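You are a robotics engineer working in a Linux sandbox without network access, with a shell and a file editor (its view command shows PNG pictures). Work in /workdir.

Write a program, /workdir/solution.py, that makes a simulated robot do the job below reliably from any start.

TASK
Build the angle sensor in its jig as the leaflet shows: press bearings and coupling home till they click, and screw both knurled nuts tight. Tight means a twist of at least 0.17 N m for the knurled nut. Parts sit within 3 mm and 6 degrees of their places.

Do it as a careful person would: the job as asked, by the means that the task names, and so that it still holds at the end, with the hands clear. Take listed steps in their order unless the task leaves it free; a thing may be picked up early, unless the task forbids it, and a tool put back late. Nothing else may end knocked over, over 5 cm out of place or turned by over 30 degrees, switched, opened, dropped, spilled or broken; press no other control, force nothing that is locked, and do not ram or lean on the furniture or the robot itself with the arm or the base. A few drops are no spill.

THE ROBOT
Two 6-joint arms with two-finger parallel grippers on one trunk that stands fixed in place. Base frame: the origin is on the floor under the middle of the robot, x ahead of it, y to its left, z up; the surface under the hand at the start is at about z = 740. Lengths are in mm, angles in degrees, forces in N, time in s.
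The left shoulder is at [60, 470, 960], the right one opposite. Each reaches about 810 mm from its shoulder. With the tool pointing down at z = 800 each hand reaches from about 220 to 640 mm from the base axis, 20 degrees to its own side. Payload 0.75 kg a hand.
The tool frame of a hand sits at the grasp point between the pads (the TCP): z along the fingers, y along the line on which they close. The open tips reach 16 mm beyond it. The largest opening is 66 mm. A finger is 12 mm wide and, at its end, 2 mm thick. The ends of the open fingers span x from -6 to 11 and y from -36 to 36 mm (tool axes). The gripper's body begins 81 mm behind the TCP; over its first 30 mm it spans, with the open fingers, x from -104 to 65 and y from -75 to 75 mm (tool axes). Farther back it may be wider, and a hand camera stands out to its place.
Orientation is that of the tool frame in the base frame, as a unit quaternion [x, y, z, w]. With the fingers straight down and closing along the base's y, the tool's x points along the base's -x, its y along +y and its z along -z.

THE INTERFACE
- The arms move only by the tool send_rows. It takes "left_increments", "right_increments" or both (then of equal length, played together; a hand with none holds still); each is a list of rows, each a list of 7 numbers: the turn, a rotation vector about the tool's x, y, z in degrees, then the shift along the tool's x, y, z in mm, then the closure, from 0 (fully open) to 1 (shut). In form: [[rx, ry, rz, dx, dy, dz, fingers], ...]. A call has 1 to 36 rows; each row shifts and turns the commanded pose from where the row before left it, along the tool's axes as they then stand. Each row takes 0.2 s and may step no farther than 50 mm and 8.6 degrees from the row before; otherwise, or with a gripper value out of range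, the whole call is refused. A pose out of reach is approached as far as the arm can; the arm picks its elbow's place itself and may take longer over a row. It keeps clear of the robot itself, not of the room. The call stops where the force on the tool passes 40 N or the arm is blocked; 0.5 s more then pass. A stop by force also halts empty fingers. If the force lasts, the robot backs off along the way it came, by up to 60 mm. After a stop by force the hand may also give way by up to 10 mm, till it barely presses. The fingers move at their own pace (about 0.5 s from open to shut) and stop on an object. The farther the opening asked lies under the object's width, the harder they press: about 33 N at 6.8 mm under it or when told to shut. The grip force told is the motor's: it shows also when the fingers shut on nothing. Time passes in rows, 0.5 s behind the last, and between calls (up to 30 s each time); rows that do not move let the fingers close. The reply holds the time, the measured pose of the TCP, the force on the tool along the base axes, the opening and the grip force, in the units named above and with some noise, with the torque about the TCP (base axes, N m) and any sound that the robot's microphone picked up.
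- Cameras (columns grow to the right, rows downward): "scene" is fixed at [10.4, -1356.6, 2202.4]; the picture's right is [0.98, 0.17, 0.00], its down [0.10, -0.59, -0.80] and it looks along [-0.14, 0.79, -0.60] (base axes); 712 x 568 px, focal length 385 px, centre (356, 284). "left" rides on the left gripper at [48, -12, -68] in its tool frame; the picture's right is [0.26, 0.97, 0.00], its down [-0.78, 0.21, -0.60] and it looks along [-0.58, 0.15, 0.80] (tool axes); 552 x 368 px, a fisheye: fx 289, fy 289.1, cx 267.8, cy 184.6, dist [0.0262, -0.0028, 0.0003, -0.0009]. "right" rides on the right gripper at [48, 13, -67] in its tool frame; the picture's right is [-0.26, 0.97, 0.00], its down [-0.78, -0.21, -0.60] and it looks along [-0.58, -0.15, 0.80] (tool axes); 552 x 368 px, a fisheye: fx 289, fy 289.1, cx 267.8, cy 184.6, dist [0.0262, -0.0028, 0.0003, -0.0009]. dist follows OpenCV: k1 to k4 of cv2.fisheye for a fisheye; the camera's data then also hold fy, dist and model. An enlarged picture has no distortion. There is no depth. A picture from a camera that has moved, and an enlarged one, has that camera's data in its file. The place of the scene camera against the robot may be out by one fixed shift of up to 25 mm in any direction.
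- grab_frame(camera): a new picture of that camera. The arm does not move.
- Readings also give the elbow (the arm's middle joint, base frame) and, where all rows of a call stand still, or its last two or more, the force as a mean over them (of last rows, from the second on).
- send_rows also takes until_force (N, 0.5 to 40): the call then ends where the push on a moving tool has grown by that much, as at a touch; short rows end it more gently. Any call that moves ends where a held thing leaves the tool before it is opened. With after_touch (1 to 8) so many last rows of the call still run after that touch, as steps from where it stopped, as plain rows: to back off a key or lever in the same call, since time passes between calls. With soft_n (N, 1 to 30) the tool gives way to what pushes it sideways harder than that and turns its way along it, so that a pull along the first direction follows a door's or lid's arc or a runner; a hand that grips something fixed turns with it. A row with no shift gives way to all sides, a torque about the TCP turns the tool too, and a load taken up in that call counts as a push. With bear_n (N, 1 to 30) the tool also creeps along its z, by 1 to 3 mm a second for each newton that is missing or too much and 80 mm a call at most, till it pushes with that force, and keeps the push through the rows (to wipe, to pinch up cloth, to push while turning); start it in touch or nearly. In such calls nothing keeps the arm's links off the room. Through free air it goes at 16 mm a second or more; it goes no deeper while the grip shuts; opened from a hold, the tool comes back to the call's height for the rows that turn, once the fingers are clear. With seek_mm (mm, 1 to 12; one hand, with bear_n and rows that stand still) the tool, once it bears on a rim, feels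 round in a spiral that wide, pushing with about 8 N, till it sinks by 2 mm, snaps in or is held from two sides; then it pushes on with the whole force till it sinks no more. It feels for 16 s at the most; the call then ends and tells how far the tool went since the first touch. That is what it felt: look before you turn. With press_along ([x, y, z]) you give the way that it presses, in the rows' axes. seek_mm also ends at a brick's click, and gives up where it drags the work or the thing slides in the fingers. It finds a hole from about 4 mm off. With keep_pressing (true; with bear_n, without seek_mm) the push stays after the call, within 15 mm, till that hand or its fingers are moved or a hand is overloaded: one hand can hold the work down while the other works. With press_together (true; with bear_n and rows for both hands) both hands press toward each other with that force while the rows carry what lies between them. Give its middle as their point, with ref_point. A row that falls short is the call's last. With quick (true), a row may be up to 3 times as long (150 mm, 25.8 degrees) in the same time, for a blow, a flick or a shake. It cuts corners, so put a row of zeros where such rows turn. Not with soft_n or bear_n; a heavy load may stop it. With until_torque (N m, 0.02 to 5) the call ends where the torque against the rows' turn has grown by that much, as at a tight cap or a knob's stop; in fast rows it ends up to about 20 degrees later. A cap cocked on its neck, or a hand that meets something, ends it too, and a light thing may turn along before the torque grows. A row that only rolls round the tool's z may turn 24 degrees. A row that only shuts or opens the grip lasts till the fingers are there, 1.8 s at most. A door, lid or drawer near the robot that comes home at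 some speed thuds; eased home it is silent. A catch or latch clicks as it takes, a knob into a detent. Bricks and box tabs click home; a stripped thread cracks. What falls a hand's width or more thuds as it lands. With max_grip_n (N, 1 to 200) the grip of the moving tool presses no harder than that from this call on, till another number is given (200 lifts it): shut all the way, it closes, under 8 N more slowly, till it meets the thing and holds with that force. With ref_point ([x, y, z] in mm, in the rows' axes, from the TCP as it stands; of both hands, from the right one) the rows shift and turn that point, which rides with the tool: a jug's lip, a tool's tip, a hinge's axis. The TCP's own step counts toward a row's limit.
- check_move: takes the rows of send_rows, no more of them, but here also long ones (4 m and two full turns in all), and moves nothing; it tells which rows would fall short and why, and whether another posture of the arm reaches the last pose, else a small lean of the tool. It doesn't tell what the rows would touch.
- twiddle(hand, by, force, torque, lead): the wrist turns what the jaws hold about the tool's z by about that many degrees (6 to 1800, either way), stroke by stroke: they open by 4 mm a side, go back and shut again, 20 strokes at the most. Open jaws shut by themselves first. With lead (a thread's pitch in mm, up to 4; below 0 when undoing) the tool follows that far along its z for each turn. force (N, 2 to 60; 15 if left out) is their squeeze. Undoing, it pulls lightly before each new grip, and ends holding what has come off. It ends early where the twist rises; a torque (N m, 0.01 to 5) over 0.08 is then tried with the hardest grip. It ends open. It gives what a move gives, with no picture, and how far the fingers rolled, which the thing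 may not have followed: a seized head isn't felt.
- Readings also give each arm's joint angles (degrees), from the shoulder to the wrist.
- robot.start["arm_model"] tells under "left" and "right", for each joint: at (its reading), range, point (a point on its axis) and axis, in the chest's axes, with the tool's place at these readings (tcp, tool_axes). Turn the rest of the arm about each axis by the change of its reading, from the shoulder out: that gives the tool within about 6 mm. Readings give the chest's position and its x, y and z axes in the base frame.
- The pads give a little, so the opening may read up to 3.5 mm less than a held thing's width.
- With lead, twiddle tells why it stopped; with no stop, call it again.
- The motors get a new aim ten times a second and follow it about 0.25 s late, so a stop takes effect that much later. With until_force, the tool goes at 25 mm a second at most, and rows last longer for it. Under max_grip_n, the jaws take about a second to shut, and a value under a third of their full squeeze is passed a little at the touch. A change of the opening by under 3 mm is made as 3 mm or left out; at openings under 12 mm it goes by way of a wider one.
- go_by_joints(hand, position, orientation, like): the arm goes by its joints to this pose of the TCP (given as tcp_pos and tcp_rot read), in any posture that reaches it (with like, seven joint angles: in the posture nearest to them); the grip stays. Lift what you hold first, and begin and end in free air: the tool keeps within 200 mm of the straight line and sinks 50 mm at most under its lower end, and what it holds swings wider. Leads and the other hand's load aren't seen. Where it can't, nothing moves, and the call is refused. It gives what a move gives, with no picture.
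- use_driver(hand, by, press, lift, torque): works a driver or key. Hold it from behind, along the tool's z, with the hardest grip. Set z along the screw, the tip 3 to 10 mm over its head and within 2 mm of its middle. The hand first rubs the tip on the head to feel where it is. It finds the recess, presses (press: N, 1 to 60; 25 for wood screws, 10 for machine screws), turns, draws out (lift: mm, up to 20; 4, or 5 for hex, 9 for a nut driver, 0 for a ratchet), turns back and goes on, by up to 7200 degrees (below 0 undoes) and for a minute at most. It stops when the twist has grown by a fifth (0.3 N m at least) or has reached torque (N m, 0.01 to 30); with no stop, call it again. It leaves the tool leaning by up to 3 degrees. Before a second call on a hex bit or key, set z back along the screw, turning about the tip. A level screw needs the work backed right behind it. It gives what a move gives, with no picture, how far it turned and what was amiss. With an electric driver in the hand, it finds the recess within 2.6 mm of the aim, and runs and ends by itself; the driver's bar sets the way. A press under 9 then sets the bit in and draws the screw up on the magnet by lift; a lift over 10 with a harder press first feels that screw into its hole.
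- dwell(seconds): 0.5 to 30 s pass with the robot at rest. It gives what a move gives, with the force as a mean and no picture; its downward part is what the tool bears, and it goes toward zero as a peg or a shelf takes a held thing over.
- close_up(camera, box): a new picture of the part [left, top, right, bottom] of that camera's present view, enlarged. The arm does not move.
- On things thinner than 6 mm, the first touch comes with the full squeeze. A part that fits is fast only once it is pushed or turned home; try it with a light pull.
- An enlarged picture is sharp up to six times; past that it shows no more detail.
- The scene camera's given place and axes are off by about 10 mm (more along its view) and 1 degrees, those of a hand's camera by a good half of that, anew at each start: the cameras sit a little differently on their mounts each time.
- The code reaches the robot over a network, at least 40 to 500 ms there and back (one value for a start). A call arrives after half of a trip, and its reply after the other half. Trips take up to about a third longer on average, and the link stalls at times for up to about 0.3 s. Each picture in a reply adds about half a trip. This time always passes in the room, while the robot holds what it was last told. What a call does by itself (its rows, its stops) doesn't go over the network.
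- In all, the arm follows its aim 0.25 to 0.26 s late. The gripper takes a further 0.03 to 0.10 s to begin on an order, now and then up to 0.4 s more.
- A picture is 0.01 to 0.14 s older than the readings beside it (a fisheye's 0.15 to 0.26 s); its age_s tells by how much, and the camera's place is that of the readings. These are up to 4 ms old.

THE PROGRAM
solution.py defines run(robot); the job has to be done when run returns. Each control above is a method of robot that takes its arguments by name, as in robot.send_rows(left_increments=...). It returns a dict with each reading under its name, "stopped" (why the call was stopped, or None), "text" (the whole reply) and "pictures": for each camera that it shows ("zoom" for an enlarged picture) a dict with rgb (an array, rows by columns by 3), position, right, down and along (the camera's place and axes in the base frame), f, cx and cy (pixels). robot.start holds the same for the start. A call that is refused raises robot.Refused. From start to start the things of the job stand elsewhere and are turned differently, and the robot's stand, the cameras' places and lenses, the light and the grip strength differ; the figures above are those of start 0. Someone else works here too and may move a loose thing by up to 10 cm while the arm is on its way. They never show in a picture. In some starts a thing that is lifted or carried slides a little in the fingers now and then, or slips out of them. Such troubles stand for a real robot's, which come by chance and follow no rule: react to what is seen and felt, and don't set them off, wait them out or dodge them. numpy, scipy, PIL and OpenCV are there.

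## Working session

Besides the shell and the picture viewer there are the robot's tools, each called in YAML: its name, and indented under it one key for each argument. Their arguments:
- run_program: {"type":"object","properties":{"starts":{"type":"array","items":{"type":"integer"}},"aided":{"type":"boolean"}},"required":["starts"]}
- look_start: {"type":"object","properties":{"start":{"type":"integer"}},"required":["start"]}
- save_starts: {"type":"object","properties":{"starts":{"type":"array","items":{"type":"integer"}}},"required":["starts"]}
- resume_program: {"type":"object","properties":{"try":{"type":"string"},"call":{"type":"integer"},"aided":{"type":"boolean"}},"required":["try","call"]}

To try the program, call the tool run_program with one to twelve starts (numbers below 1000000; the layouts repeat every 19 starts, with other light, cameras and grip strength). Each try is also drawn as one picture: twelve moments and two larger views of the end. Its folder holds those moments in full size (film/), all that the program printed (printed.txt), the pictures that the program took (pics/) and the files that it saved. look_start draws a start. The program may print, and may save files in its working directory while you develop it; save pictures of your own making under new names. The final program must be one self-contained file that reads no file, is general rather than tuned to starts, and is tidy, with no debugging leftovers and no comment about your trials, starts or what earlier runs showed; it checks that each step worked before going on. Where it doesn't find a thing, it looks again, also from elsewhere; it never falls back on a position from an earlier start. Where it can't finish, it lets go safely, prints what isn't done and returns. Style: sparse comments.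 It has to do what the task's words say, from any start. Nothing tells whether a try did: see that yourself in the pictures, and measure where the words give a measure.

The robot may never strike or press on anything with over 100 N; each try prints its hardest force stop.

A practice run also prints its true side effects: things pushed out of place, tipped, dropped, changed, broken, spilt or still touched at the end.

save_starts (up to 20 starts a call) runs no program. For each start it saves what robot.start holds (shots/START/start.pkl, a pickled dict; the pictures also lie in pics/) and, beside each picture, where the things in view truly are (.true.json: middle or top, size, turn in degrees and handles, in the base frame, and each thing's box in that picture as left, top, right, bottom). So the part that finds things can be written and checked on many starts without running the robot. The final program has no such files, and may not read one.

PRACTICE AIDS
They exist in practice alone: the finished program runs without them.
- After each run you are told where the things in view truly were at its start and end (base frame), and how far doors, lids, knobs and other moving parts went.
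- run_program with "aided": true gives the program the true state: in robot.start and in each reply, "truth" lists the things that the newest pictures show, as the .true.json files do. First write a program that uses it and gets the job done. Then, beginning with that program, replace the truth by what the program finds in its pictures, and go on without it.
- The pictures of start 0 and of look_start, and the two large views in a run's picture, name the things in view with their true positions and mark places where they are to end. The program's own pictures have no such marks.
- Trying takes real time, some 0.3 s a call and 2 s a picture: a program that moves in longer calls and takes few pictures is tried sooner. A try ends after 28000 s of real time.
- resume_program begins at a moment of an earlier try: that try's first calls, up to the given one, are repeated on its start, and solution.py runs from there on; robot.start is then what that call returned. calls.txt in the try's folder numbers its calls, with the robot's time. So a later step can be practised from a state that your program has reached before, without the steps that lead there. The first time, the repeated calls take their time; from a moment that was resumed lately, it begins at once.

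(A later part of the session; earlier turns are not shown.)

```bash
cd /workdir && cat task.py
```

```text
# Width and middle height of where the fingers take it, height of the fingertips over its foot, play of the open fingers.
GRIPS = {'bearing': (30, 4.5, 3.5, 14), 'coil': (25.9, 13, 15, 14), 'rotor': (9.7, 38, 50, 14),
         'collar': (18, 5, 3, 14), 'pillar': (16, 21, 29, 14), 'bridge': (38, 8, 8, 7), 'nut': (25.2, 9, 6, 14),
         'coupling': (24, 10, 3, 14)}
TILTS = (30, 35, 40, 45)
TWO_WAY = ('bearing', 'coil', 'collar', 'pillar')
# The angles by which a fallen part can come to rest tipped.
TIPS = {'bearing': [90], 'coil': [90], 'rotor': [32.5, 60, 90, 111], 'collar': [90], 'pillar': [90], 'bridge': [],
        'nut': [90, 180], 'coupling': [90, 180]}
TIDY, FALLEN = [2, 2, 0.2, 0.1, 0.1, 2], [3, 3, 2.5, 6, 6, 5]
PATCHES = lattice(np.arange(255, 760, 37.5), np.arange(-525, 526, 37.5), [0])


class Part:
    """A part is 'loose', 'held', 'missing' or 'mounted'; T is its pose on the fixture named by frame."""

    def __init__(self, kind, tray, at):
        self.kind, self.shape, self.tray, self.frame, self.T = kind, SHAPES[kind], tray, tray, pose(at)
        self.width, self.middle, self.low, self.play = GRIPS[kind]
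        self.state, self.doubt, self.colour, self.shades = 'loose', TIDY, None, np.zeros((0, 3))
        self.leads, self.mirages = [], []
        self.points = np.r_[self.shape.edges(np.array([999.0, 0, 0]))[0], np.zeros((1, 3))]
        self.height = self.points[:, 2].max()
        self.reversed = up(self.height) @ tipped(180)

    def resting(self, tip):
        """Its pose on a flat top when tipped by this angle, with its middle over the origin."""
        T = tipped(tip) @ up(-self.height / 2)
        return up(-apply(T, self.points)[:, 2].min()) @ T

    def sits(self, at):
        """Whether it sits on the plate at this place."""
        off = self.T[:3, 3] - at
        return self.frame == 'plate' and np.hypot(*off[:2]) < 3 and off[2] < 2.2 and self.T[2, 2] > np.cos(np.radians(5.5))


class Bench:
    """What stands where, as the hands' cameras show it."""

    def __init__(self, robot):
        self.robot = robot
        self.left, self.right = Hand(robot, 'left', 'coil tray'), Hand(robot, 'right', 'kit tray')
        self.parts = [Part(kind, tray, at) for tray, items in TRAYS.items() for kind, at in items]

    def standing(self, frame, but=None):
        return [p for p in self.parts if p.frame == frame and p.state in ('loose', 'mounted') and p is not but]

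    def things(self, frame, but=None):
        return [(SHAPES[frame], np.eye(4))] + [(p.shape, p.T) for p in self.standing(frame, but)]

    def around(self, hand, but=None):
        """All that stands in a hand's half of the bench, in the base frame."""
        return ([(s, hand.place(frame) @ T) for frame in hand.places for s, T in self.things(frame, but)]
                + [(SHAPES['jig'], hand.place('plate')), (SHAPES['bench and trunk'], up(TABLE_Z))])

    def where(self, hand, part):
        return hand.place(part.frame) @ part.T

    def ground(self, hand, P):
        """Height of what lies under these points."""
        z = np.full(len(P), TABLE_Z)
        for name, frame, top in (hand.tray, hand.tray, TRAY_Z), ('jig', 'plate', JIG_Z), ('plate', 'plate', PLATE_Z):
            z[(np.abs(apply(inv(hand.place(frame)), P)[:, :2]) < HALF_SIZE[name]).all(1)] = top
        return z

    def sight(self, hand, view, frame, but=None):
        hiding = [(but.shape, but.T)] if but and but.frame == frame and but.state != 'held' else []
        return hand.sight([view], frame, self.things(frame, but), hiding=hiding)

    def look(self, hand, but=None):
        """Takes a picture of the plate and of what the hand holds."""
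        for _ in range(3):
            view = hand.snap()
            if hand.load:
                if hand.gap < 3:
                    raise Trouble('a part has slipped out of the fingers')
                hand.see_load(view)
            if self.sight(hand, view, 'plate', but):
                return view
            hand.loosen('plate', 2, 1)
        raise Trouble('the plate does not look as it should')

    def colour(self, hand, view, coil, T):
        """The colour of the flanges of a coil at T, or None if too little of them shows."""
        W, a = hand.world_in(view), np.arange(24) * np.pi / 12
        rings = [np.c_[r * np.cos(a), r * np.sin(a), z + 0 * a] for r, z in ((9, 26), (9, 0), (13, 24), (13, 2))]
        P = apply(W @ T, np.concatenate(rings))
        things = [(s, W @ B) for s, B in self.around(hand, coil) + [(coil.shape, T)]] + hand.blockers()
        P = P[view.inside(view.project(P)) & ~hidden(np.zeros(3), P, things, -0.15)]
        if len(P) < 15:
            return None
        r, g, b = np.median(view.sample(view.project(P)[None])[0], 0)
        print('  colour', r, g, b)  # DEV
        return 'blue' if b > r else 'yellow' if g - b > 0.45 * (r - b) else 'red'

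    def shades(self, hand, view, part, T):
        """The colours that show within the outline of a part at T, as two hues and a brightness."""
        W, middle = hand.world_in(view), np.array([0, 0, part.height / 2])
        P = apply(W @ T, middle + 0.8 * (part.points - middle))
        things = [(s, W @ B) for s, B in self.around(hand, part)] + hand.blockers()
        P = P[view.inside(view.project(P)) & ~hidden(np.zeros(3), P, things, -0.15)]
        rgb = view.sample(view.project(P)[None])[0] if len(P) >= 30 else np.zeros((0, 3))
        return np.log(rgb + 20) @ [[1, 0, 0.08], [-1, 1, 0.08], [0, -1, 0.08]]

    def resembles(self, hand, view, part, T):
        """The share of the colours at T that the part has shown before."""
        shades = self.shades(hand, view, part, T)
        if not len(shades) or part.kind == 'coil' and part.colour not in (None, self.colour(hand, view, part, T)):
            return 0
        if not len(part.shades):
            return 1
        return np.mean(np.percentile(np.linalg.norm(shades[:, None] - part.shades, axis=-1), 6, axis=1) < 0.2)

    def survey(self, hand):
        """Finds the camera's seat, the hand's tray and the plate, and learns the arm's errors."""
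        s = hand.sign
        for x, y, heading in (410, 280, -10), (450, 330, 0), (380, 240, -25), (470, 250, -15):
            hand.jump(tool_pose((x, y * s, 1020), heading * s, 0))
            hand.move(tool_pose((x, y * s, 1015), heading * s, 0))
            tray_view = hand.snap()
            if hand.find_mount(tray_view) > 0.3 and hand.scan(
                    tray_view, hand.tray, self.things(hand.tray), (540, 280 * s, TRAY_Z), (170, 130)):
                break
        else:
            raise Trouble('the %s cannot be found' % hand.tray)
        for x, y, z, heading in (430, 110, 950, -44), (450, 40, 960, -20), (400, 80, 1000, -30):
            hand.move(tool_pose((x, y * s, z), heading * s, 15))
            plate_view = hand.snap()
            if hand.scan(plate_view, 'plate', self.things('plate'), (540, 0, PLATE_Z), (60, 60)):
                break
        else:
            raise Trouble('the stator plate cannot be found')
        for part in self.standing(hand.tray):
            part.shades = self.shades(hand, tray_view, part, self.where(hand, part))
            if part.kind == 'coil':
                part.colour = self.colour(hand, tray_view, part, self.where(hand, part))
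        hand.first_views = [tray_view, plate_view]
        for x, y, heading in (-70, 10, -10), (-20, 70, -80):
            hand.move(tool_pose(hand.place('plate')[:3, 3] + (x, y * s, 125), heading * s, 35))
            hand.first_views.append(self.look(hand))

    def candidates(self, hand, view, part, tip):
        """The likeliest poses in a picture of a part that rests on the bench, tipped by this angle."""
        W, things, rest, found = hand.world_in(view), [(part.shape, np.eye(4))], part.resting(tip), []
        eye, way = inv(W)[:3, 3], W[2, :3]
        focus = eye + way * (TABLE_Z - eye[2]) / way[2]
        yaws = (range(0, 180, 3) if part.kind == 'bridge' else [0] if tip % 180 == 0
                else range(0, 180 if part.kind in TWO_WAY else 360, 10))
        fine = np.arange(-17.5, 18, 2.5)
        taken = [self.where(hand, p)[:2, 3] for frame in hand.places for p in self.standing(frame, part)]
        for patch in PATCHES[np.hypot(*(PATCHES - focus)[:, :2].T) < 220]:
            spots, best = patch + lattice(fine, fine, [0]), []
            for at in taken:
                spots = spots[np.hypot(*(spots[:, :2] - at).T) > 12]
            for yaw in yaws if len(spots) else ():
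                ends = apply(spin(yaw), [(0, y, 0) for y in ((-70, 0, 70) if part.kind == 'bridge' else (0,))])
                spots[:, 2] = np.max([self.ground(hand, spots + end) for end in ends], 0)
                middle = spots.mean(0)
                P, across = outline(view, things, W @ yawed(middle, yaw) @ rest, (), 100)
                if P is None:
                    break
                score = likeness(view, P + ((spots - middle) @ W[:3, :3].T)[:, None], across)
                best.append((score.max(), yawed(spots[score.argmax()], yaw) @ rest))
            found += sorted(best, key=lambda f: -f[0])[:2]
        return [T for _, T in sorted(found, key=lambda f: -f[0])[:12]]

    def was_there(self, hand, part, T):
        """How well the first pictures match a part at T, where none of them stood."""
        stood = [(SHAPES[kind], hand.place(hand.tray) @ pose(at)) for kind, at in TRAYS[hand.tray]]
        return max(hand.see(view, part.shape, T, [1] * 6, stood, 3).share for view in hand.first_views)

    def spot(self, hand, view, part, places):
        """The best match for a missing part in one picture: at one of its own places, or anywhere that is free."""
        others, matches, options, seen = self.around(hand, part), [], [(0, None)], []
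        strays = [T for tip in [0] + TIPS[part.kind] for T in self.candidates(hand, view, part, tip)]
        for k, guess in enumerate(places + strays):
            match = hand.see(view, part.shape, guess, FALLEN, others, 5)
            if match.share > 0.25:
                match = hand.see(view, part.shape, match.T, FALLEN, others, 4)
            nested = k < len(places) and np.hypot(*(match.T - guess)[:2, 3]) < 3.5
            if match.share > 0.3 and (nested or clearance(apply(up(4) @ match.T, part.points), others) > -2):
                matches.append((match, nested))
        for (T, share, proof, _), nested in sorted(matches, key=lambda m: -m[0].proof):
            middle = apply(T, (0, 0, part.height / 2))
            if all(np.linalg.norm(middle - p) > 15 for p in seen):
                seen.append(middle)
                like, old = self.resembles(hand, view, part, T), self.was_there(hand, part, T)
                print('  option share %.2f proof %.1f like %.2f old %.2f' % (share, proof, like, old), nested, middle, T[:3, 2])  # DEV
                if like > 0.3 and sum(np.linalg.norm(T[:3, 3] - p) < 8 for p in part.mirages) < 2:
                    options.append((share + 0.05 * nested + 0.1 * (like - 1) - max(0, old - 0.2), T))
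        return max(options, key=lambda o: o[0])

    def examine(self, hand, view, part):
        """Refines a part's pose. One that has fallen may lie well off it, or the other way round."""
        guesses, others = [self.where(hand, part)], self.around(hand, part)
        if part.doubt == FALLEN:
            guesses += [guesses[0] @ part.reversed] * (part.kind not in TWO_WAY)
            guesses = [pose(shift) @ T for T in guesses for shift in lattice((-4, 0, 4), (-4, 0, 4), (-3, 0, 3))]
        return max((hand.see(view, part.shape, T, part.doubt, others) for T in guesses), key=lambda m: m.proof)

    def peer(self, hand, near):
        """Takes a picture of the bench round a point."""
        shoulder = hand.chain.points[1]
        way = np.array([near[0], hand.sign * max(hand.sign * near[1], -80)]) - shoulder[:2]
        far = np.clip(np.linalg.norm(way), 360, 800)
        tilt = max(0, (far - 580) / 8)
        at = shoulder[:2] + way / np.linalg.norm(way) * (far - 45 - 4.5 * tilt)
        hand.closure = 0.0
        hand.travel(tool_pose((*at, 895), np.degrees(np.arctan2(way[1], way[0])), tilt), SAFE_Z)
        return hand.snap()

    def find(self, hand, part, seats):
        """Searches for a missing part from one place after another; a faint match is looked at again."""
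        last = self.where(hand, part)[:3, 3]
        part.leads = [last] + [p for p in part.leads if np.hypot(*(p - last)[:2]) > 50]
        rings = [(r * np.cos(a), r * np.sin(a), 0) for r, n in ((0, 1), (90, 4), (190, 8)) for a in np.arange(n) * 2 * np.pi / n]
        for near in [lead + shift for shift in rings for lead in part.leads]:
            faint = None
            for _ in range(2):
                view = self.peer(hand, near)
                if not any([self.sight(hand, view, frame, part) for frame in hand.places]):
                    hand.scan(view, hand.tray, self.things(hand.tray), hand.place(hand.tray)[:3, 3], (120, 120))
                places = [self.where(hand, part)] + [hand.place('plate') @ seat for seat in seats]
                score, T = self.spot(hand, view, part, places)
                print('found', part.kind, score, T is not None and (T[:3, 3], T[:3, 2]), hand.robot.base + len(hand.robot.log) - 1)  # DEV
                if score > 0.56 or score > 0.4 and faint is not None and np.linalg.norm(T[:3, 3] - faint) < 8:
                    part.frame = min(hand.places, key=lambda name: np.linalg.norm(hand.place(name)[:3, 3] - T[:3, 3]))
                    part.T, part.state, part.doubt = inv(hand.place(part.frame)) @ T, 'loose', FALLEN
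                    return
                if score < 0.33:
                    break
                faint = T[:3, 3]
                near = faint + (25, 25 * hand.sign, 0) * np.sign(faint - near)
        raise Lost('the %s cannot be found' % part.kind)


class Job(Bench):
    def __init__(self, robot):
        super().__init__(robot)
        self.busy = None

    def aside(self, hand):
        return tool_pose((400, 290 * hand.sign, 960), -15 * hand.sign, 15)

    def park(self, hand):
        hand.travel(self.aside(hand), SAFE_Z + 15)

    def begin(self):
        for hand in self.left, self.right:
            hand.jump(self.aside(hand))
        for hand in self.right, self.left:
            self.persist(self.use(hand), self.survey)

    def use(self, hand):
        """Clears the middle of the bench for this hand."""
        if self.busy not in (None, hand):
            self.persist(self.busy, self.park)
        self.busy = hand
        return hand

    def plan(self, hand, part, at, rise):
        """The grasp that leaves most room both where a part is and at its seat, after its merit."""
        things, options, here = self.around(hand, part), [], self.where(hand, part)
        upright = here[2, 2] > 0.95
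        allowed = np.ones((len(HEADINGS),) * 2, bool)
        if part.kind == 'bridge':
            allowed = ((HEADINGS[:, None] - HEADINGS) % 180 == 0) & (np.abs(np.sin(np.radians(HEADINGS))) < 0.8)
< truncated lines 268-372 >
...5 * hand.sign, 15)
            points = np.r_[apply(hand.load[1], part.points), hand_points(part.width)]
            goal = up(T[2, 3] + 2 - apply(T, points)[:, 2].min()) @ T @ hand.load[1]
        self.transport(hand, part, up(12) @ goal)
        view = hand.snap()
        hand.see_load(view)
        self.sight(hand, view, hand.tray)
        for depth in (0.5, 1.5, 3):
            hand.move(up(-depth) @ goal @ inv(hand.load[1]), 4, learn=0)
            if (hand.tool @ hand.load[1])[2, 3] < goal[2, 3] + 0.7:
                break
        part.frame, part.T = hand.tray, inv(hand.place(hand.tray)) @ hand.tool @ hand.load[1]
        hand.grip(part.width + part.play)
        hand.load, part.state, part.doubt = None, 'loose', FALLEN
        hand.move(up(30) @ hand.tool, 8, learn=0)

    def carry(self, hand, part, at, top):
        """Brings the load over its seat, turned as suits the way it sits in the fingers. Gives the seat."""
        headings = np.array([0, 180]) if part.kind == 'bridge' else HEADINGS
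        for _ in range(3):
            scores = merits(hand, hand.place('plate') @ pose(at) @ up(1.2), inv(hand.load[1]), part.width + 5,
                            self.around(hand), top - at[2] + 20, headings)
            print('  seat merit %.2f' % scores.max())  # DEV
            if scores.max() < -0.7:
                break
            seat = yawed(at, headings[scores.argmax()])
            self.transport(hand, part, hand.place('plate') @ up(top + 20 - at[2]) @ seat)
            self.look(hand)
            if self.has_room(hand, part, seat):
                return seat
        self.put_down(hand, part)
        raise Trouble('the %s has to be taken anew' % part.kind)

    def has_room(self, hand, part, seat):
        return merit(hand, self.over(hand, seat, seat[2, 3] + 1.2), hand_points(part.width + 5), self.around(hand), 0) > -1.2

    def lower(self, hand, seat, z, enough):
        """Lowers the load toward height z, a little harder each time, till it is no higher than enough."""
        extra, back = 0, (hand.chain.points[1] - hand.tool[:3, 3]) * [1, 1, 0]
        for _ in range(4):
            hand.move(pose(0.35 * extra * back / np.linalg.norm(back)) @ self.over(hand, seat, z - extra), 4, learn=0)
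            foot = self.foot(hand)
            print('  lower to %.1f extra %.1f' % (z, extra), foot - [*seat[:2, 3], 0], 'F', hand.force)  # DEV
            if foot[2] < enough:
                return True
            if foot[2] - z + extra > 7.5:
                break
            extra += min(foot[2] - z, 2)
        return False

    def enter(self, hand, part, seat, mouth):
        """Brings the load past a height at which it has to slip onto or into something."""
        for _ in range(6):
            hand.move(self.over(hand, seat, mouth + 5), 10)
            self.look(hand)
            if not self.has_room(hand, part, seat):
                raise Trouble('the %s has slid in the fingers' % part.kind)
            hand.settle(self.over(hand, seat, mouth + 5), 0.5, 2, point=hand.load[1][:3, 3])
            print('  hover', self.foot(hand) - [*seat[:2, 3], 0], hand.reply['clock'])  # DEV
            inside = max(mouth - 4, seat[2, 3])
            if self.lower(hand, seat, inside, inside + 1.5):
                return
            hand.loosen('plate', 0.3, 0.2)
        raise Trouble('the %s would not go in' % part.kind)

    def push(self, hand, goal, point):
        """Pushes straight down with a point of the tool, harder and harder, till something clicks."""
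        for force in (6, 12, 18, 23, 27, 31, 34):
            if hand.clicked or np.linalg.norm(hand.force) > 35:
                break
            last, aim = hand.aim, hand.bearing_down(hand.joints_for(goal()), force, point)
            hand.send([last + (aim - last) * t for t in (0.5, 1, 1, 1)])
            show(hand, 'push %d' % force, goal()); print('    ', truth(hand, 'coupl'), truth(hand, 'rotor'))  # DEV

    def insert(self, hand, part, seat, mouths):
        z = seat[2, 3]
        for mouth in mouths:
            self.enter(hand, part, seat, mouth)
        for _ in range(4):
            if part.kind == 'coupling':
                self.push(hand, lambda: self.over(hand, seat, self.foot(hand)[2] - 0.5), hand.load[1][:3, 3])
                if hand.clicked:
                    return
                hand.move(self.over(hand, seat, self.foot(hand)[2]), 4, learn=0)
                self.look(hand)
            elif self.foot(hand)[2] < z + 1.2 or self.lower(hand, seat, z, z + 1.2):
                return
            else:
                self.enter(hand, part, seat, self.foot(hand)[2])
        raise Trouble('the %s would not go home' % part.kind)

    def release(self, hand, part, seat, top):
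        """Lets go of the load on its seat and sees that it sits there."""
        clear = up(max(top - seat[2, 3], 20)) @ self.over(hand, seat, seat[2, 3])
        hand.grip(part.width + 5)
        hand.load, part.state, part.frame, part.T = None, 'missing', 'plate', seat
        for each in self.left, self.right:
            each.loosen('plate', 0.5, 0.3)
        hand.move(clear, 6, learn=0)
        self.inspect(hand, part, seat, top)

    def inspect(self, hand, part, seat, top):
        view, others = self.look(hand, part), self.around(hand, part)
        fits = [hand.see(view, part.shape, hand.place('plate') @ up(h) @ seat, [1, 1, 1.5, 3, 3, 2], others, 6)
                for h in np.arange(0, top - seat[2, 3] + 3, 4)]
        T, share, _, _ = max([fits[0]._replace(share=fits[0].share + 0.08)] + fits[1:], key=lambda f: f.share)
        print('INSPECT', part.kind, '%.2f' % share, untwist(inv(hand.place('plate') @ seat) @ T), [(t['centre'], t['tilt']) for t in hand.reply.get('truth', []) if part.kind in t['name'] and np.hypot(*(np.array(t['centre'][:2]) - (540, 0) - seat[:2, 3])) < 10])  # DEV
        if share < 0.3:
            raise Trouble('the %s is not on its seat' % part.kind)
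        part.state, part.T, part.doubt = 'loose', inv(hand.place('plate')) @ T, FALLEN

    def recover(self, hand, trouble):
        print('Once more, since', trouble)
        for part in self.parts:
            if part.state == 'held' and (hand.clicked or abs(hand.gap - part.width) > 8):
                hand.load, part.state, part.leads = None, 'missing', [hand.tool[:3, 3]]
        if hand.aim is None:
            if not hand.load:
                hand.closure = hand.closure_for(hand.gap + 6)
            hand.regain()
        tell(self, hand)  # DEV

    def persist(self, hand, action, *args):
        """Repeats an action, from wherever things stand, till it works."""
        for _ in range(12):
            try:
                return action(hand, *args)
            except Trouble as trouble:
                self.recover(hand, trouble)
        raise Lost('it went wrong too often')

    def attempt(self, hand, kind, at, mouths, colour):
        parts = [p for p in self.parts if p.kind == kind and p.state != 'mounted']
        parts = [p for p in parts if p.colour == colour] or [p for p in parts if p.colour is None] or parts
        for part in parts:
            if part.state == 'missing':
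                self.find(hand, part, [pose((*at[:2], z)) for z in np.arange(at[2], mouths[0] + 2, 5)])
            if part.state == 'loose' and part.sits(at):
                return part
        part = next((p for p in parts if p.state == 'held'), None)
        if not part:
            parts = [p for p in parts if p.doubt == FALLEN] or parts
            plans = [(*self.plan(hand, p, at, mouths[0] - at[2] + 20), p) for p in parts]
            score, grasp, part = max(plans, key=lambda o: o[0])
            hand.clicked = False
            if score < -0.5:
                self.turn_over(hand, part, colour)
                raise Trouble('the %s lay awkwardly' % kind)
            self.pick(hand, part, grasp, colour)
        seat = self.carry(hand, part, at, mouths[0])
        self.insert(hand, part, seat, mouths)
        self.release(hand, part, seat, mouths[0])
        if not part.sits(at):
            raise (Lost if hand.clicked else Trouble)('the %s does not sit right' % kind)
        return part

    def mount(self, kind, at, mouths, colour=None):
        """Puts a part on the plate; mouths are the heights at which it has to find its way."""
        print('== MOUNT', kind, colour, self.busy.reply['clock'], self.robot.base + len(self.robot.log) - 1)  # DEV
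        hand = self.use(self.left if kind in dict(TRAYS[self.left.tray]) else self.right)
        part = self.persist(hand, self.attempt, kind, at, mouths, colour)
        part.state, part.T = 'mounted', pose(at)
        return hand, part

    def press(self, hand, part, gap):
        """Presses a bearing with both fingertips till it clicks."""
        face, things = pose(part.T[:3, 3] + (0, 0, part.height)), self.around(hand)
        _, tilt, heading = max((m, t, h) for t in TILTS for h, m in zip(
            HEADINGS, merits(hand, hand.place('plate') @ face, grasp_pose(0, t, 2.5), gap, things, 20)))
        print('press', _, tilt, heading)  # DEV

        def tips(height):
            return hand.place('plate') @ face @ grasp_pose(heading, tilt, height)

        hand.grip(gap)
        hand.move(tips(22))
        hand.move(tips(5), 8)
        self.look(hand)
        hand.settle(tips(5), 0.7, 2, point=CORNER)
        hand.move(tips(-1), 3, learn=0)
        show(hand, 'touch', tips(0))  # DEV
        self.push(hand, lambda: tips(-0.5), CORNER)
        hand.move(tips(15), 5, learn=0)
        hand.loosen('plate', 0.5, 0.3)
        if not hand.clicked:
            raise Trouble('the bearing has not clicked')

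    def fit_bearing(self, home, mouths, gap):
        hand, part = self.mount('bearing', (0, 0, home + 1), mouths)
        if not hand.clicked:
            self.persist(hand, self.press, part, gap)
        part.T[2, 3] = home

    def fit_nut(self, stud):
        _, nut = self.mount('nut', (*stud, 55.6), [59.3])
        hand = self.use(self.left if stud[1] > 0 else self.right)
        keep(self.robot, self, 'nut%d' % (stud[1] > 0))  # DEV
        self.persist(hand, self.screw, nut, 50)

    def arc(self, hand, nut, seat):
        """The tilt and the headings, clockwise, of the longest stroke round a nut."""
        place, options = hand.place('plate') @ pose((*nut.T[:2, 3], seat)), []
        for tilt in TILTS:
            free = merits(hand, place, grasp_pose(0, tilt, nut.low), nut.width + 9, self.around(hand, nut), 30) > 1.5
            for run in np.split(HEADINGS, np.flatnonzero(~free)):
                options.append((min(len(run[1:]), 25), -abs(tilt - 34), tilt, run[1:]))
        _, _, tilt, run = max(options, key=lambda o: o[:2])
        if len(run) < 7:
            raise Lost('no room to turn a nut')
        print('arc', tilt, run)  # DEV
        return tilt, run.mean() + np.linspace(0.5, -0.5, 16) * min(np.ptp(run), 120)

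    def screw(self, hand, nut, seat):
        """Turns a nut down its stud, stroke by stroke, till the twist shows that it is tight."""
        tilt, arc = self.arc(hand, nut, seat)
        shut, wide, short = 1.0, hand.closure_for(nut.width + 9), arc.mean() + np.linspace(8, -8, 5)

        def fingers_at(heading, lift=0):
            return hand.place('plate') @ pose(nut.T[:3, 3] + (0, 0, lift)) @ grasp_pose(heading, tilt, nut.low)

        def sweep(headings, closure, lift, learn):
            path = [hand.q] * (1 + (closure != hand.closure))
            for heading in headings:
                path.append(hand.joints_for(fingers_at(heading, lift), path[-1]))
            hand.follow(path[1:], learn, [closure] * (len(path) - 1))
            return hand.torque[2]

        def measure():
            view = self.look(hand)
            T = hand.see(view, nut.shape, self.where(hand, nut), [0.4, 0.4, 1.5, 1, 1, 1], self.around(hand, nut)).T
            print('  nut z', nut.T[2, 3], (inv(hand.place('plate')) @ T)[2, 3])  # DEV
            nut.T[2, 3] = (inv(hand.place('plate')) @ T)[2, 3]

        def go_back(start, end):
            sweep(np.linspace(start, end, 2 + int(abs(end - start) / 8))[1:], wide, 0, 0.3)
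            hand.loosen('plate', 0.3, 0.2)

        def probe(start, closure):
            go_back(start, short[0])
            measure()
            hand.settle(fingers_at(short[0]), 1, 1.5, point=CORNER)
            twist = sweep(short[1:], closure, -1, 0)
            hand.grip(nut.width + 9)
            return twist

        hand.closure = wide
        hand.travel(fingers_at(arc[0], 25), SAFE_Z)
        measure()
        hand.move(fingers_at(arc[0]), 7)
        hand.settle(fingers_at(arc[0]), 1, 1.5, point=CORNER)
        for stroke in range(60):
            if stroke % 3 == 0 or nut.T[2, 3] < seat + 0.9:
                measure()
            for leg in np.split(arc[1:], 5 if nut.T[2, 3] < seat + 0.8 else 1):
                twist = sweep(leg, shut, -1, 0)
                print('  leg', stroke, '%.0f z %.2f' % (leg[-1], nut.T[2, 3]), hand.torque, hand.gap)  # DEV
                if twist > 0.2:
                    break
            else:
                nut.T[2, 3] = max(nut.T[2, 3] - np.ptp(arc) / 360, seat)
                go_back(arc[-1], arc[0])
                continue
            hand.grip(nut.width + 9)
            idle, *firm = probe(leg[-1], wide), probe(short[-1], shut), probe(short[-1], shut)
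            print('  TWIST', twist, idle, firm, nut.T[2, 3])  # DEV
            if max(twist, *firm) - idle > 0.24 and max(firm) - idle > 0.1:
                hand.move(fingers_at(short[-1], 25), 6, learn=0)
                if nut.T[2, 3] > seat + 1.5:
                    raise Lost('a nut binds above its seat')
                nut.T[2, 3] = seat
                return
            go_back(short[-1], arc[0])
        raise Lost('a nut would not get tight')

    def withdraw(self, hand):
        """Puts down what the hand still holds and takes the hand away."""
        if hand.aim is None:
            hand.regain()
        for part in self.parts:
            if part.state == 'held':
                self.put_down(hand, part)
        hand.grip(max(hand.gap, 40))
        self.park(hand)

    def steps(self):
        coils = [(5, 'red'), (0, 'yellow'), (4, 'blue'), (1, 'blue'), (3, 'yellow'), (2, 'red')]
        return [
            ('first bearing', self.fit_bearing, 0, [4], 20),
            *[(colour + ' coil', self.mount, 'coil', (*POLES[k], 0), [30], colour) for k, colour in coils],
            ('rotor', self.mount, 'rotor', (0, 0, 2), [9]),
            ('collar', self.mount, 'collar', (0, 0, 31), [72]),
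            *[('pillar', self.mount, 'pillar', (*stud, 0), [59.3]) for stud in STUDS],
            ('bridge', self.mount, 'bridge', (0, 0, 42), [72, 59.3]),
            ('second bearing', self.fit_bearing, 50, [72, 54], 22),
            *[('nut', self.fit_nut, stud) for stud in STUDS],
            ('coupling', self.mount, 'coupling', (0, 0, 62), [72]),
        ]
```

```bash
cd /workdir && sed -n 262,378p task.py
```

```text
        """The grasp that leaves most room both where a part is and at its seat, after its merit."""
        things, options, here = self.around(hand, part), [], self.where(hand, part)
        upright = here[2, 2] > 0.95
        allowed = np.ones((len(HEADINGS),) * 2, bool)
        if part.kind == 'bridge':
            allowed = ((HEADINGS[:, None] - HEADINGS) % 180 == 0) & (np.abs(np.sin(np.radians(HEADINGS))) < 0.8)
        flips = [np.eye(4)] + [part.reversed] * (part.kind in TWO_WAY and not upright)
        for tilt in TILTS if upright else TILTS + (50,):
            grasp = grasp_pose(0, tilt, part.low, 1 if upright else 4)
            give = merits(hand, hand.place('plate') @ pose(at), grasp, part.width + 5, things, rise)
            for flip in flips:
                take = merits(hand, here @ flip, grasp, part.width + part.play, things)[:, None]
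                least = np.minimum(take, give)
                score = np.where(allowed, least + 0.2 * (take + give) * (least > 0), -99).max(1)
                options.append((score.max(), flip, spin(HEADINGS[score.argmax()]) @ grasp))
        score, flip, grasp = max(options, key=lambda o: o[0])
        part.T = part.T @ flip
        print('plan', part.kind, '%.2f' % score, self.where(hand, part)[:3, 3], (self.where(hand, part) @ grasp)[:3, 2])  # DEV
        return score, grasp

    def rests(self, hand, part):
        """Poses in which to put a part down on a free patch: upright, or else lying with its foot away from the arm."""
        things, reach = self.around(hand, part), np.hypot(*part.points[:, :2].T).max() + part.height / 2
        spots = apply(hand.place(hand.tray), lattice(np.arange(-240, 241, 15), np.arange(-180, 181, 15), [0]))
        spots[:, 2] = self.ground(hand, spots)
        ring = np.array([apply(spin(a), (reach, 0, 0)) for a in range(0, 360, 20)])
        for spot in spots[np.argsort(np.linalg.norm(spots - (440, 280 * hand.sign, 0), axis=1))]:
            if np.ptp(self.ground(hand, spot + ring)) == 0 and clearance(spot + np.r_[ring, ring / 2], things) > 25:
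                way = hand.chain.points[1] - spot
                turns = [] if part.kind == 'bridge' else sorted(range(-150, 181, 30), key=abs)
                return [pose(spot)] + [yawed(spot, np.degrees(np.arctan2(way[1], way[0])) + t) @ part.resting(90) for t in turns]
        raise Lost('there is no room to put down the %s' % part.kind)

    def best_rest(self, hand, part, rests, grasp):
        """The rank and the pose of the first of these rests that a grasp allows."""
        for rank, rest in enumerate(rests):
            scores = merits(hand, rest, grasp, part.width + part.play, self.around(hand, part), headings=HEADINGS[::2])
            if scores.max() > 1:
                return rank, rest @ spin(HEADINGS[::2][scores.argmax()])
        return len(rests), None

    def turn_over(self, hand, part, colour):
        """Brings a part that lies awkwardly into a handier pose."""
        rests, options = self.rests(hand, part), []
        for tilt in range(-180, 180, 10):
            grasp = loose_grasp(tilt, part.middle)
            take = merits(hand, self.where(hand, part), grasp, part.width + part.play, self.around(hand, part))
            if take.max() > -1:
                rank, _ = self.best_rest(hand, part, rests, grasp)
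                options.append((rank - min(take.max(), 3), rank, spin(HEADINGS[take.argmax()]) @ grasp))
        _, rank, grasp = min(options + [(99, len(rests), None)], key=lambda o: o[0])
        print('turn over', rank, grasp is not None and (self.where(hand, part) @ grasp)[:3, [0, 2]].T)  # DEV
        if rank == len(rests):
            raise Lost('there is no way to take the %s' % part.kind)
        self.pick(hand, part, grasp, colour)
        self.put_down(hand, part)

    def pick(self, hand, part, grasp, colour):
        """Takes a part and lifts it."""
        hand.closure = hand.closure_for(part.width + part.play)
        hand.travel(up(45) @ self.where(hand, part) @ grasp, SAFE_Z)
        for height in (14, 0):
            view = hand.snap()
            self.sight(hand, view, part.frame, part)
            planned, (T, share, _, _) = self.where(hand, part), self.examine(hand, view, part)
            print('  examine %.2f' % share, untwist(inv(planned) @ T))  # DEV
            if share < 0.34:
                part.state, part.mirages = 'missing', part.mirages + [planned[:3, 3]]
                raise Trouble('the %s is not where it was' % part.kind)
            part.T = inv(hand.place(part.frame)) @ T
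            if np.linalg.norm(untwist(inv(planned) @ T)[3:]) > 12:
                raise Trouble('the %s lies otherwise than it seemed' % part.kind)
            if part.kind == 'coil':
                part.colour = self.colour(hand, view, part, T) or colour
                if part.colour != colour:
                    raise Trouble('this coil is %s' % part.colour)
            part.shades = np.r_[part.shades, self.shades(hand, view, part, T)]
            hand.move(up(height) @ T @ grasp, 7 + height)
        hand.settle(T @ grasp, 1.3, 1.0, point=CORNER)
        show(hand, 'down', T @ grasp)  # DEV
        hand.grip(-9)
        show(hand, 'shut', T @ grasp)  # DEV
        if abs(hand.gap - part.width + 1.8) > 2.5:
            hand.grip(part.width + part.play)
            part.state = 'missing'
            raise Trouble('the fingers missed the %s' % part.kind)
        held = inv(hand.tool) @ T
        held[1, 3] -= apply(held, (0, 0, part.middle))[1]
        hand.load, part.state, part.leads, part.mirages = (part.shape, held), 'held', [], []
        hand.move(up(15) @ hand.tool, 5, learn=0)
        hand.see_load(hand.snap())

    def over(self, hand, seat, z):
        """The tool's pose that holds the load upright over its seat, with its foot at height z."""
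        return hand.place('plate') @ up(z - seat[2, 3]) @ seat @ inv(hand.load[1])

    def foot(self, hand):
        return (inv(hand.place('plate')) @ hand.tool @ hand.load[1])[:3, 3]

    def transport(self, hand, part, goal):
        """Takes the load to this pose, over all that stands on the bench."""
        T = goal @ inv(hand.load[1])
        hang = max(U[2, 3] - apply(U @ hand.load[1], part.points)[:, 2].min() for U in (T, hand.tool))
        hand.travel(T, max(SAFE_Z, 848 + hang))

    def put_down(self, hand, part):
        """Sets the load down on a free patch of the tray or the bench."""
        rests = self.rests(hand, part)
        _, goal = self.best_rest(hand, part, rests, inv(hand.load[1]))
        if goal is None:
            T = tool_pose(rests[0][:3, 3], -15 * hand.sign, 15)
            points = np.r_[apply(hand.load[1], part.points), hand_points(part.width)]
            goal = up(T[2, 3] + 2 - apply(T, points)[:, 2].min()) @ T @ hand.load[1]
        self.transport(hand, part, up(12) @ goal)
        view = hand.snap()
        hand.see_load(view)
        self.sight(hand, view, hand.tray)
```

```bash
cd /workdir && cat hand.py plan.py main.py
```

```text
def hull_points(corners, spacing):
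    """Points spread over the surface of a convex body."""
    corners, points = np.array(corners, float), []
    for a, b, c in corners[ConvexHull(corners).simplices]:
        n = int(max(np.linalg.norm(b - a), np.linalg.norm(c - a)) / spacing * 2) + 1
        points += [a + ((b - a) * i + (c - a) * j) / n for i in range(n + 1) for j in range(n + 1 - i)]
    points = np.r_[corners, points]
    return points[np.unique(np.rint(points / spacing), axis=0, return_index=True)[1]]


FINGER_POINTS = np.r_[
    hull_points([(x, y, z) for z, xs, ys in ((16, (-1.4, 8.5), (0, 2)), (-14, (-12, 17), (3, 15)))
                 for x in xs for y in ys], 2.2),
    hull_points([(x, y, z) for z, xs, ys in ((-14, (-12, 17), (3, 15)), (-48, (-28, 30), (6, 25)),
                                             (-73, (-20, 20), (6, 30))) for x in xs for y in ys], 5)]
BODY_POINTS = np.r_[hull_points(lattice((-20, 18), (-75, 75), (-73, -100)), 9),
                    hull_points(lattice((18, 64), (-26, 26), (-56, -100)), 6),
                    hull_points(lattice((-104, -55), (-25, 25), (-90, -135)), 12)]


def hand_points(gap):
    finger = FINGER_POINTS + [0, gap / 2, 0]
    return np.r_[finger, finger * [1, -1, 1], BODY_POINTS]


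def clearance(points, things):
    return min([99] + [shape.distance(apply(inv(T), points)) for shape, T in things])


class Hand(Arm):
    """An arm with its camera. It learns how its readings err from the fixtures that it sees."""
    DOUBT = [1.5, 0.7, 0.7, 3.5, 1.5, 3] + [0.7, 0.7, 0.7, 0.25, 0.25, 0.2]
    DRIFT = np.array([0.35, 0.35, 0.35, 0.15, 0.15, 0.15])
    PLACE = np.array([30, 30, 3, 0.4, 0.4, 10])
    NUDGES = np.r_[lattice([-3, 3], [0], [0], [0], [0], [0]), lattice([0], [0], [-3, 3], [0], [0], [0]),
                   lattice([0], [0], [0], [0], [-10, -5, 0, 5, 10], [0])]
    SLIDES = lattice(np.arange(-12, 12.1, 1.5), [0], np.arange(-12, 15.1, 1.5), [0], np.arange(-28, 29, 4), [0])

    def __init__(self, robot, side, tray):
        super().__init__(robot, side)
        self.tray, self.sign = tray, 1 if side == 'left' else -1
        self.slots, self.places = {tray: slice(18, 24), 'plate': slice(24, 30)}, {}
        self.x, self.cov = np.zeros(30), np.diag(np.r_[self.DOUBT, self.DRIFT, self.PLACE, self.PLACE] ** 2)
        self.mount = inv(self.tcp) @ View(robot.start['pictures'][side]).read
        self.in_camera, self.last_look, self.load = inv(self.mount), self.tcp, None
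        self.first_views, self.shunned = [], []

    def tool_at(self, q, x=None):
        x = self.x if x is None else x
        return self.chain.fk(q + np.radians(x[:6])) @ twist(x[6:12] + x[12:18])

    @property
    def tool(self):
        return self.tool_at(self.q)

    def joints_for(self, T, seed=None):
        offset = np.radians(self.x[:6])
        seed = self.q if seed is None else seed
        return self.chain.ik(T @ inv(twist(self.x[6:12] + self.x[12:18])), seed + offset) - offset

    def posture(self, T):
        """Joint angles for a pose, elbow up and wrist bent down, and how comfortable they are (under 0: not)."""
        shoulder, wrist = self.chain.points[1], apply(T, (0, 0, -200))
        way = wrist - shoulder
        reach = np.linalg.norm(way)
        if reach > 600:
            return None, (585 - reach) / 2
        q = np.array([-self.sign * np.arctan2(way[1], way[0]), 0.4, 1.5, 0, 1, 0])
        for _ in range(6):
            _, J, P = self.chain.links(q)
            q[:3] += np.linalg.solve(np.cross(J[3:, :3].T, P[4] - P[:3]).T, wrist - P[4]).clip(-0.6, 0.6)
        F, J, P = self.chain.links(q)
        fore, across = (P[4] - P[3]) / np.linalg.norm(P[4] - P[3]), J[3:, 4]
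        bend = np.cross(fore, T[:3, 2])
        q[3] = np.arctan2(np.cross(across, bend) @ J[3:, 3], across @ bend)
        q[4] = np.arccos(fore @ T[:3, 2])
        F, J, _ = self.chain.links(q)
        q[5] = rotvec(T[:3, :3] @ F[:3, :3].T) @ J[3:, 5]
        q = self.joints_for(T, q)
        room = np.degrees(np.minimum(q - self.chain.range[:, 0], self.chain.range[:, 1] - q)).min() - 6
        return q, min((585 - reach) / 2, np.degrees(q[4]) - 18, room, 125 - abs(np.degrees(q[3])), wrist[0] - 190)

    def line(self, T, step=25.0, turn=6.0, start=None):
        path = [self.q if start is None else start]
        for U in between(self.tool_at(path[0]), T, step, turn):
            path.append(self.joints_for(U, path[-1]))
        return path[1:]

    def move(self, T, step=25.0, learn=0.5):
        self.follow(self.line(T, step), learn)

    def travel(self, T, height):
        """Rises to a height, swings over by the joints, and comes down to T."""
        here, over = self.tool, T.copy()
        here[2, 3], over[2, 3] = max(here[2, 3], height), max(T[2, 3], height)
        path = self.line(here)
        start, end = path[-1], self.joints_for(over, self.posture(T)[0])
        n = int(max(np.abs(end - start).max() / 0.1, np.linalg.norm((over - here)[:3, 3]) / 35)) + 1
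        for t in np.arange(1, n + 1) / n:
            q = start + t * (end - start)
            U = self.tool_at(q)
            U[2, 3] = max(U[2, 3], height)
            path.append(self.joints_for(U, q))
        self.follow(path + self.line(T, 20, start=end))

    def settle(self, T, across=0.6, along=1.0, tries=6, point=(0, 0, 0)):
        """Nudges a point of the tool to where T puts it."""
        for _ in range(tries):
            miss = apply(self.tool, point) - apply(T, point)
            if np.hypot(*miss[:2]) < across and abs(miss[2]) < along:
                return True
            self.move(T)
        return False

    def closure_for(self, gap):
        return float(np.clip((65.9 - gap) / 66.7, 0, 1))

    def grip(self, gap):
        self.send([self.relax()] * 4, [self.closure_for(gap)] * 4)

    def snap(self):
        self.read(self.robot.dwell(seconds=0.5))
        view = View(self.robot.grab_frame(camera=self.side)['pictures'][self.side])
        view.q = self.q
        return view

    def blockers(self, load=True):
        own = fingers(self.gap) + ([self.load] if load and self.load else [])
        return [(shape, self.in_camera @ T) for shape, T in own]

    def find_mount(self, view):
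        """Finds where the camera truly sits, from the picture of the open fingers."""
        things, T = fingers(self.gap), inv(self.mount)
        shifts = lattice(np.arange(-14, 14.1, 0.8), np.arange(-14, 14.1, 0.8), np.arange(-21, 22, 3))
        guesses = search(view, things, T, np.tile(np.eye(3), (len(shifts), 1, 1)), shifts, count=150)
        fits = [fit([view], things, G, [8, 8, 8, 0.7, 0.7, 0.7], self.mount[:3, 3], reach=10, prior=T) for G in guesses]
        best = max(fits, key=lambda f: f.share)
        self.in_camera = best.T
        return best.share

    def world_in(self, view):
        return self.in_camera @ inv(self.tool_at(view.q))

    def place(self, name, x=None):
        return self.places[name] @ twist((self.x if x is None else x)[self.slots[name]])

    def scan(self, view, name, things, middle, span):
        """Searches a picture for a fixture that stands anywhere near middle."""
        T = self.world_in(view) @ pose(middle)
        grid = lattice(np.arange(-span[0], span[0] + 1, 7), np.arange(-span[1], span[1] + 1, 7), np.arange(-180, 180, 5))
        turns = T[:3, :3] @ Rot.from_euler('z', grid[:, 2:], degrees=True).as_matrix() @ T[:3, :3].T
        shifts = apply(T, grid * [1, 1, 0]) - turns @ T[:3, 3]
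        fits = [fit([view], things, G, [10, 10, 10, 3, 3, 5], blockers=self.blockers(), reach=10)
                for G in search(view.halved(), things, T, turns, shifts, keep=8, count=200)]
        T, share, _, _ = max(fits, key=lambda f: f.share)
        if share < 0.45:
            return False
        W, slot = inv(self.world_in(view)) @ T, self.slots[name]
        yaw = np.degrees(np.arctan2(W[1, 0], W[0, 0]))
        if name == 'plate' and abs(yaw) > 90:
            T, yaw = T @ yawed((0, 0, 0), 180), yaw + 180
        self.places[name] = yawed((W[0, 3], W[1, 3], middle[2]), yaw)
        self.x[slot], self.cov[slot], self.cov[:, slot] = 0, 0, 0
        self.cov[slot, slot] = np.diag(self.PLACE ** 2)
        return self.sight([view], name, things, T) > 0

    def sight(self, views, name, things, guess=None, hiding=()):
        """Corrects the arm's model and a fixture's place from pictures. Gives the share of edges found, or 0."""
        q, here = views[0].q, self.chain.fk(views[0].q)
        keep = np.ones(30)
        keep[12:18] = np.exp(-np.linalg.norm(untwist(inv(self.last_look) @ here) * [1, 1, 1, 3, 3, 3]) / 100 - 0.02)
        self.x, self.cov, self.last_look = self.x * keep, self.cov * np.outer(keep, keep), here
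        self.cov[12:18, 12:18] += np.diag(self.DRIFT ** 2 * (1 - keep[12:18] ** 2))

        def expect(x):
            return self.in_camera @ inv(self.tool_at(q, x)) @ self.place(name, x)

        prior = expect(self.x)
        J = np.array([untwist(inv(prior) @ expect(self.x + step)) * 100 for step in np.eye(30) / 100]).T
        S = J @ self.cov @ J.T
        blockers = self.blockers() + [(shape, prior @ B) for shape, B in hiding]
        guesses = [prior if guess is None else guess]
        if guess is None and np.trace(S[:3, :3]) > 4:
            guesses += swing(views[0], things, prior, blockers, 40, 3)
        fits = [fit(views, things, G, S, blockers=blockers, reach=6, prior=prior) for G in guesses]
        T, share, _, left = max(fits, key=lambda f: f.share)
        change = untwist(inv(prior) @ T)
        odd = change @ np.linalg.solve(S, change)
        print('  sight %s share %.2f odd %.1f' % (name, share, odd), change, np.sqrt(np.diag(left)))  # DEV
        self.robot.note(things=things, T=T, blockers=blockers)  # DEV
        if share < 0.4 or odd > 60:
            return 0
        gain = self.cov @ J.T @ np.linalg.inv(S)
        self.x = self.x + gain @ change
        self.cov = self.cov - gain @ (S - left) @ gain.T
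        return share

    def loosen(self, name, shift, turn):
        """Allows for a fixture having been nudged."""
        slot = self.slots[name]
        self.cov[slot, slot] += np.diag(np.array([shift, shift, 0, 0, 0, turn]) ** 2.0)

    def see(self, view, shape, T, spread, others=(), reach=8):
        """Refines a thing's pose in the room."""
        W, things = self.world_in(view), [(shape, np.eye(4))]
        blockers = self.blockers() + [(s, W @ B) for s, B in others]
        axes = np.kron(np.eye(2), T[:3, :3])
        match = fit([view], things, W @ T, axes.T @ np.diag(np.square(spread)) @ axes, blockers=blockers, reach=reach)
        self.robot.note(things=things, T=match.T, blockers=blockers)  # DEV
        return match._replace(T=inv(W) @ match.T)

    def see_load(self, view):
        """Refines how the load sits in the fingers. A slide has to be borne out clearly by the picture."""
        (shape, held), blockers = self.load, self.blockers(False)
        things, T, centre = [(shape, np.eye(4))], self.in_camera @ held, apply(inv(held), CORNER)

        def moves(slides):
            return self.in_camera @ np.array([twist(x, CORNER) for x in slides]) @ inv(self.in_camera)

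        still = fit([view], things, T, [1, 1, 1, 2, 2, 2], centre, blockers, 6)
        guesses = list(moves(self.NUDGES) @ T)
        if still.share < 0.55:
            slid = moves(self.SLIDES)
            guesses += search(view, things, T, slid[:, :3, :3], slid[:, :3, 3], blockers, 5, 150)
        best = max((fit([view], things, G, [1.5, 1.5, 1.5, 4, 4, 3], centre, blockers) for G in guesses),
                   key=lambda f: f.proof)
        if best.proof < still.proof + 4:
            best = still
        self.robot.note(things=things, T=best.T, blockers=blockers)  # DEV
        print('  load share %.2f' % best.share, untwist(inv(T) @ best.T), 'proof %.1f %.1f' % (still.proof, best.proof))  # DEV
        if best.share > 0.3:
            self.load = shape, inv(self.in_camera) @ best.T
CORNER = np.array([8.5, 0, 16])
SAFE_Z = 885.0
HEADINGS = np.arange(-180, 180, 5)


def up(height):
    return pose((0, 0, height))


def spin(angle):
    return yawed((0, 0, 0), angle)


def tipped(angle):
    return pose(R=rot([0, np.radians(angle), 0]))


def grasp_pose(heading, tilt, low, back=1.0):
    """The tool's pose round an upright part, with the fingers' lowest corner low above the part's foot."""
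    T = tool_pose((0, 0, 0), 0, tilt)
    T[:3, 3] = (-back, 0, low) - T[:3, :3] @ CORNER
    return spin(heading) @ T


def loose_grasp(tilt, height):
    """The tool's pose, leaning any way against a part's axis, with the pads on that axis at this height."""
    T = tool_pose((0, 0, 0), 0, tilt)
    T[:3, 3] = (0, 0, height) - T[:3, :3] @ (3.5, 0, 13)
    return T


def merit(hand, T, points, things, rise):
    """How well a pose suits the arm and how much room it leaves round the hand; under 0 it is cramped."""
    comfort = hand.posture(T)[1]
    if comfort > -4:
        comfort = min(comfort, hand.posture(up(rise) @ T)[1] + 4)
    if comfort <= -4:
        return comfort
    room = clearance(apply(T, points), things)
    least = min(room, comfort / 2, 5)
    if any(np.linalg.norm(untwist(inv(U) @ T) / [3, 3, 3, 1, 1, 1]) < 30 for U in hand.shunned):
        return min(least, 0)
    return least if least < 0 else least + 0.3 * min(room, 8) + 0.1 * min(comfort, 25)


def merits(hand, place, grasp, gap, things, rise=45, headings=HEADINGS):
    """The merits of a grasp that is turned round the axis of a part at place."""
    points = hand_points(gap)
    return np.array([merit(hand, place @ spin(h) @ grasp, points, things, rise) for h in headings])
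def run(robot):
    job = Job(robot)
    steps = job.steps()
    try:
        job.begin()
        while steps:
            _, action, *args = steps[0]
            action(*args)
            del steps[0]
    except (Lost, robot.Refused) as reason:
        print('Giving up, since', reason)
    try:
        if job.busy:
            job.persist(job.busy, job.withdraw)
    except (Lost, robot.Refused) as reason:
        print('The hand is not clear, since', reason)
    print('Not done: ' + ', '.join(step[0] for step in steps) if steps else 'The angle sensor is built.')
```

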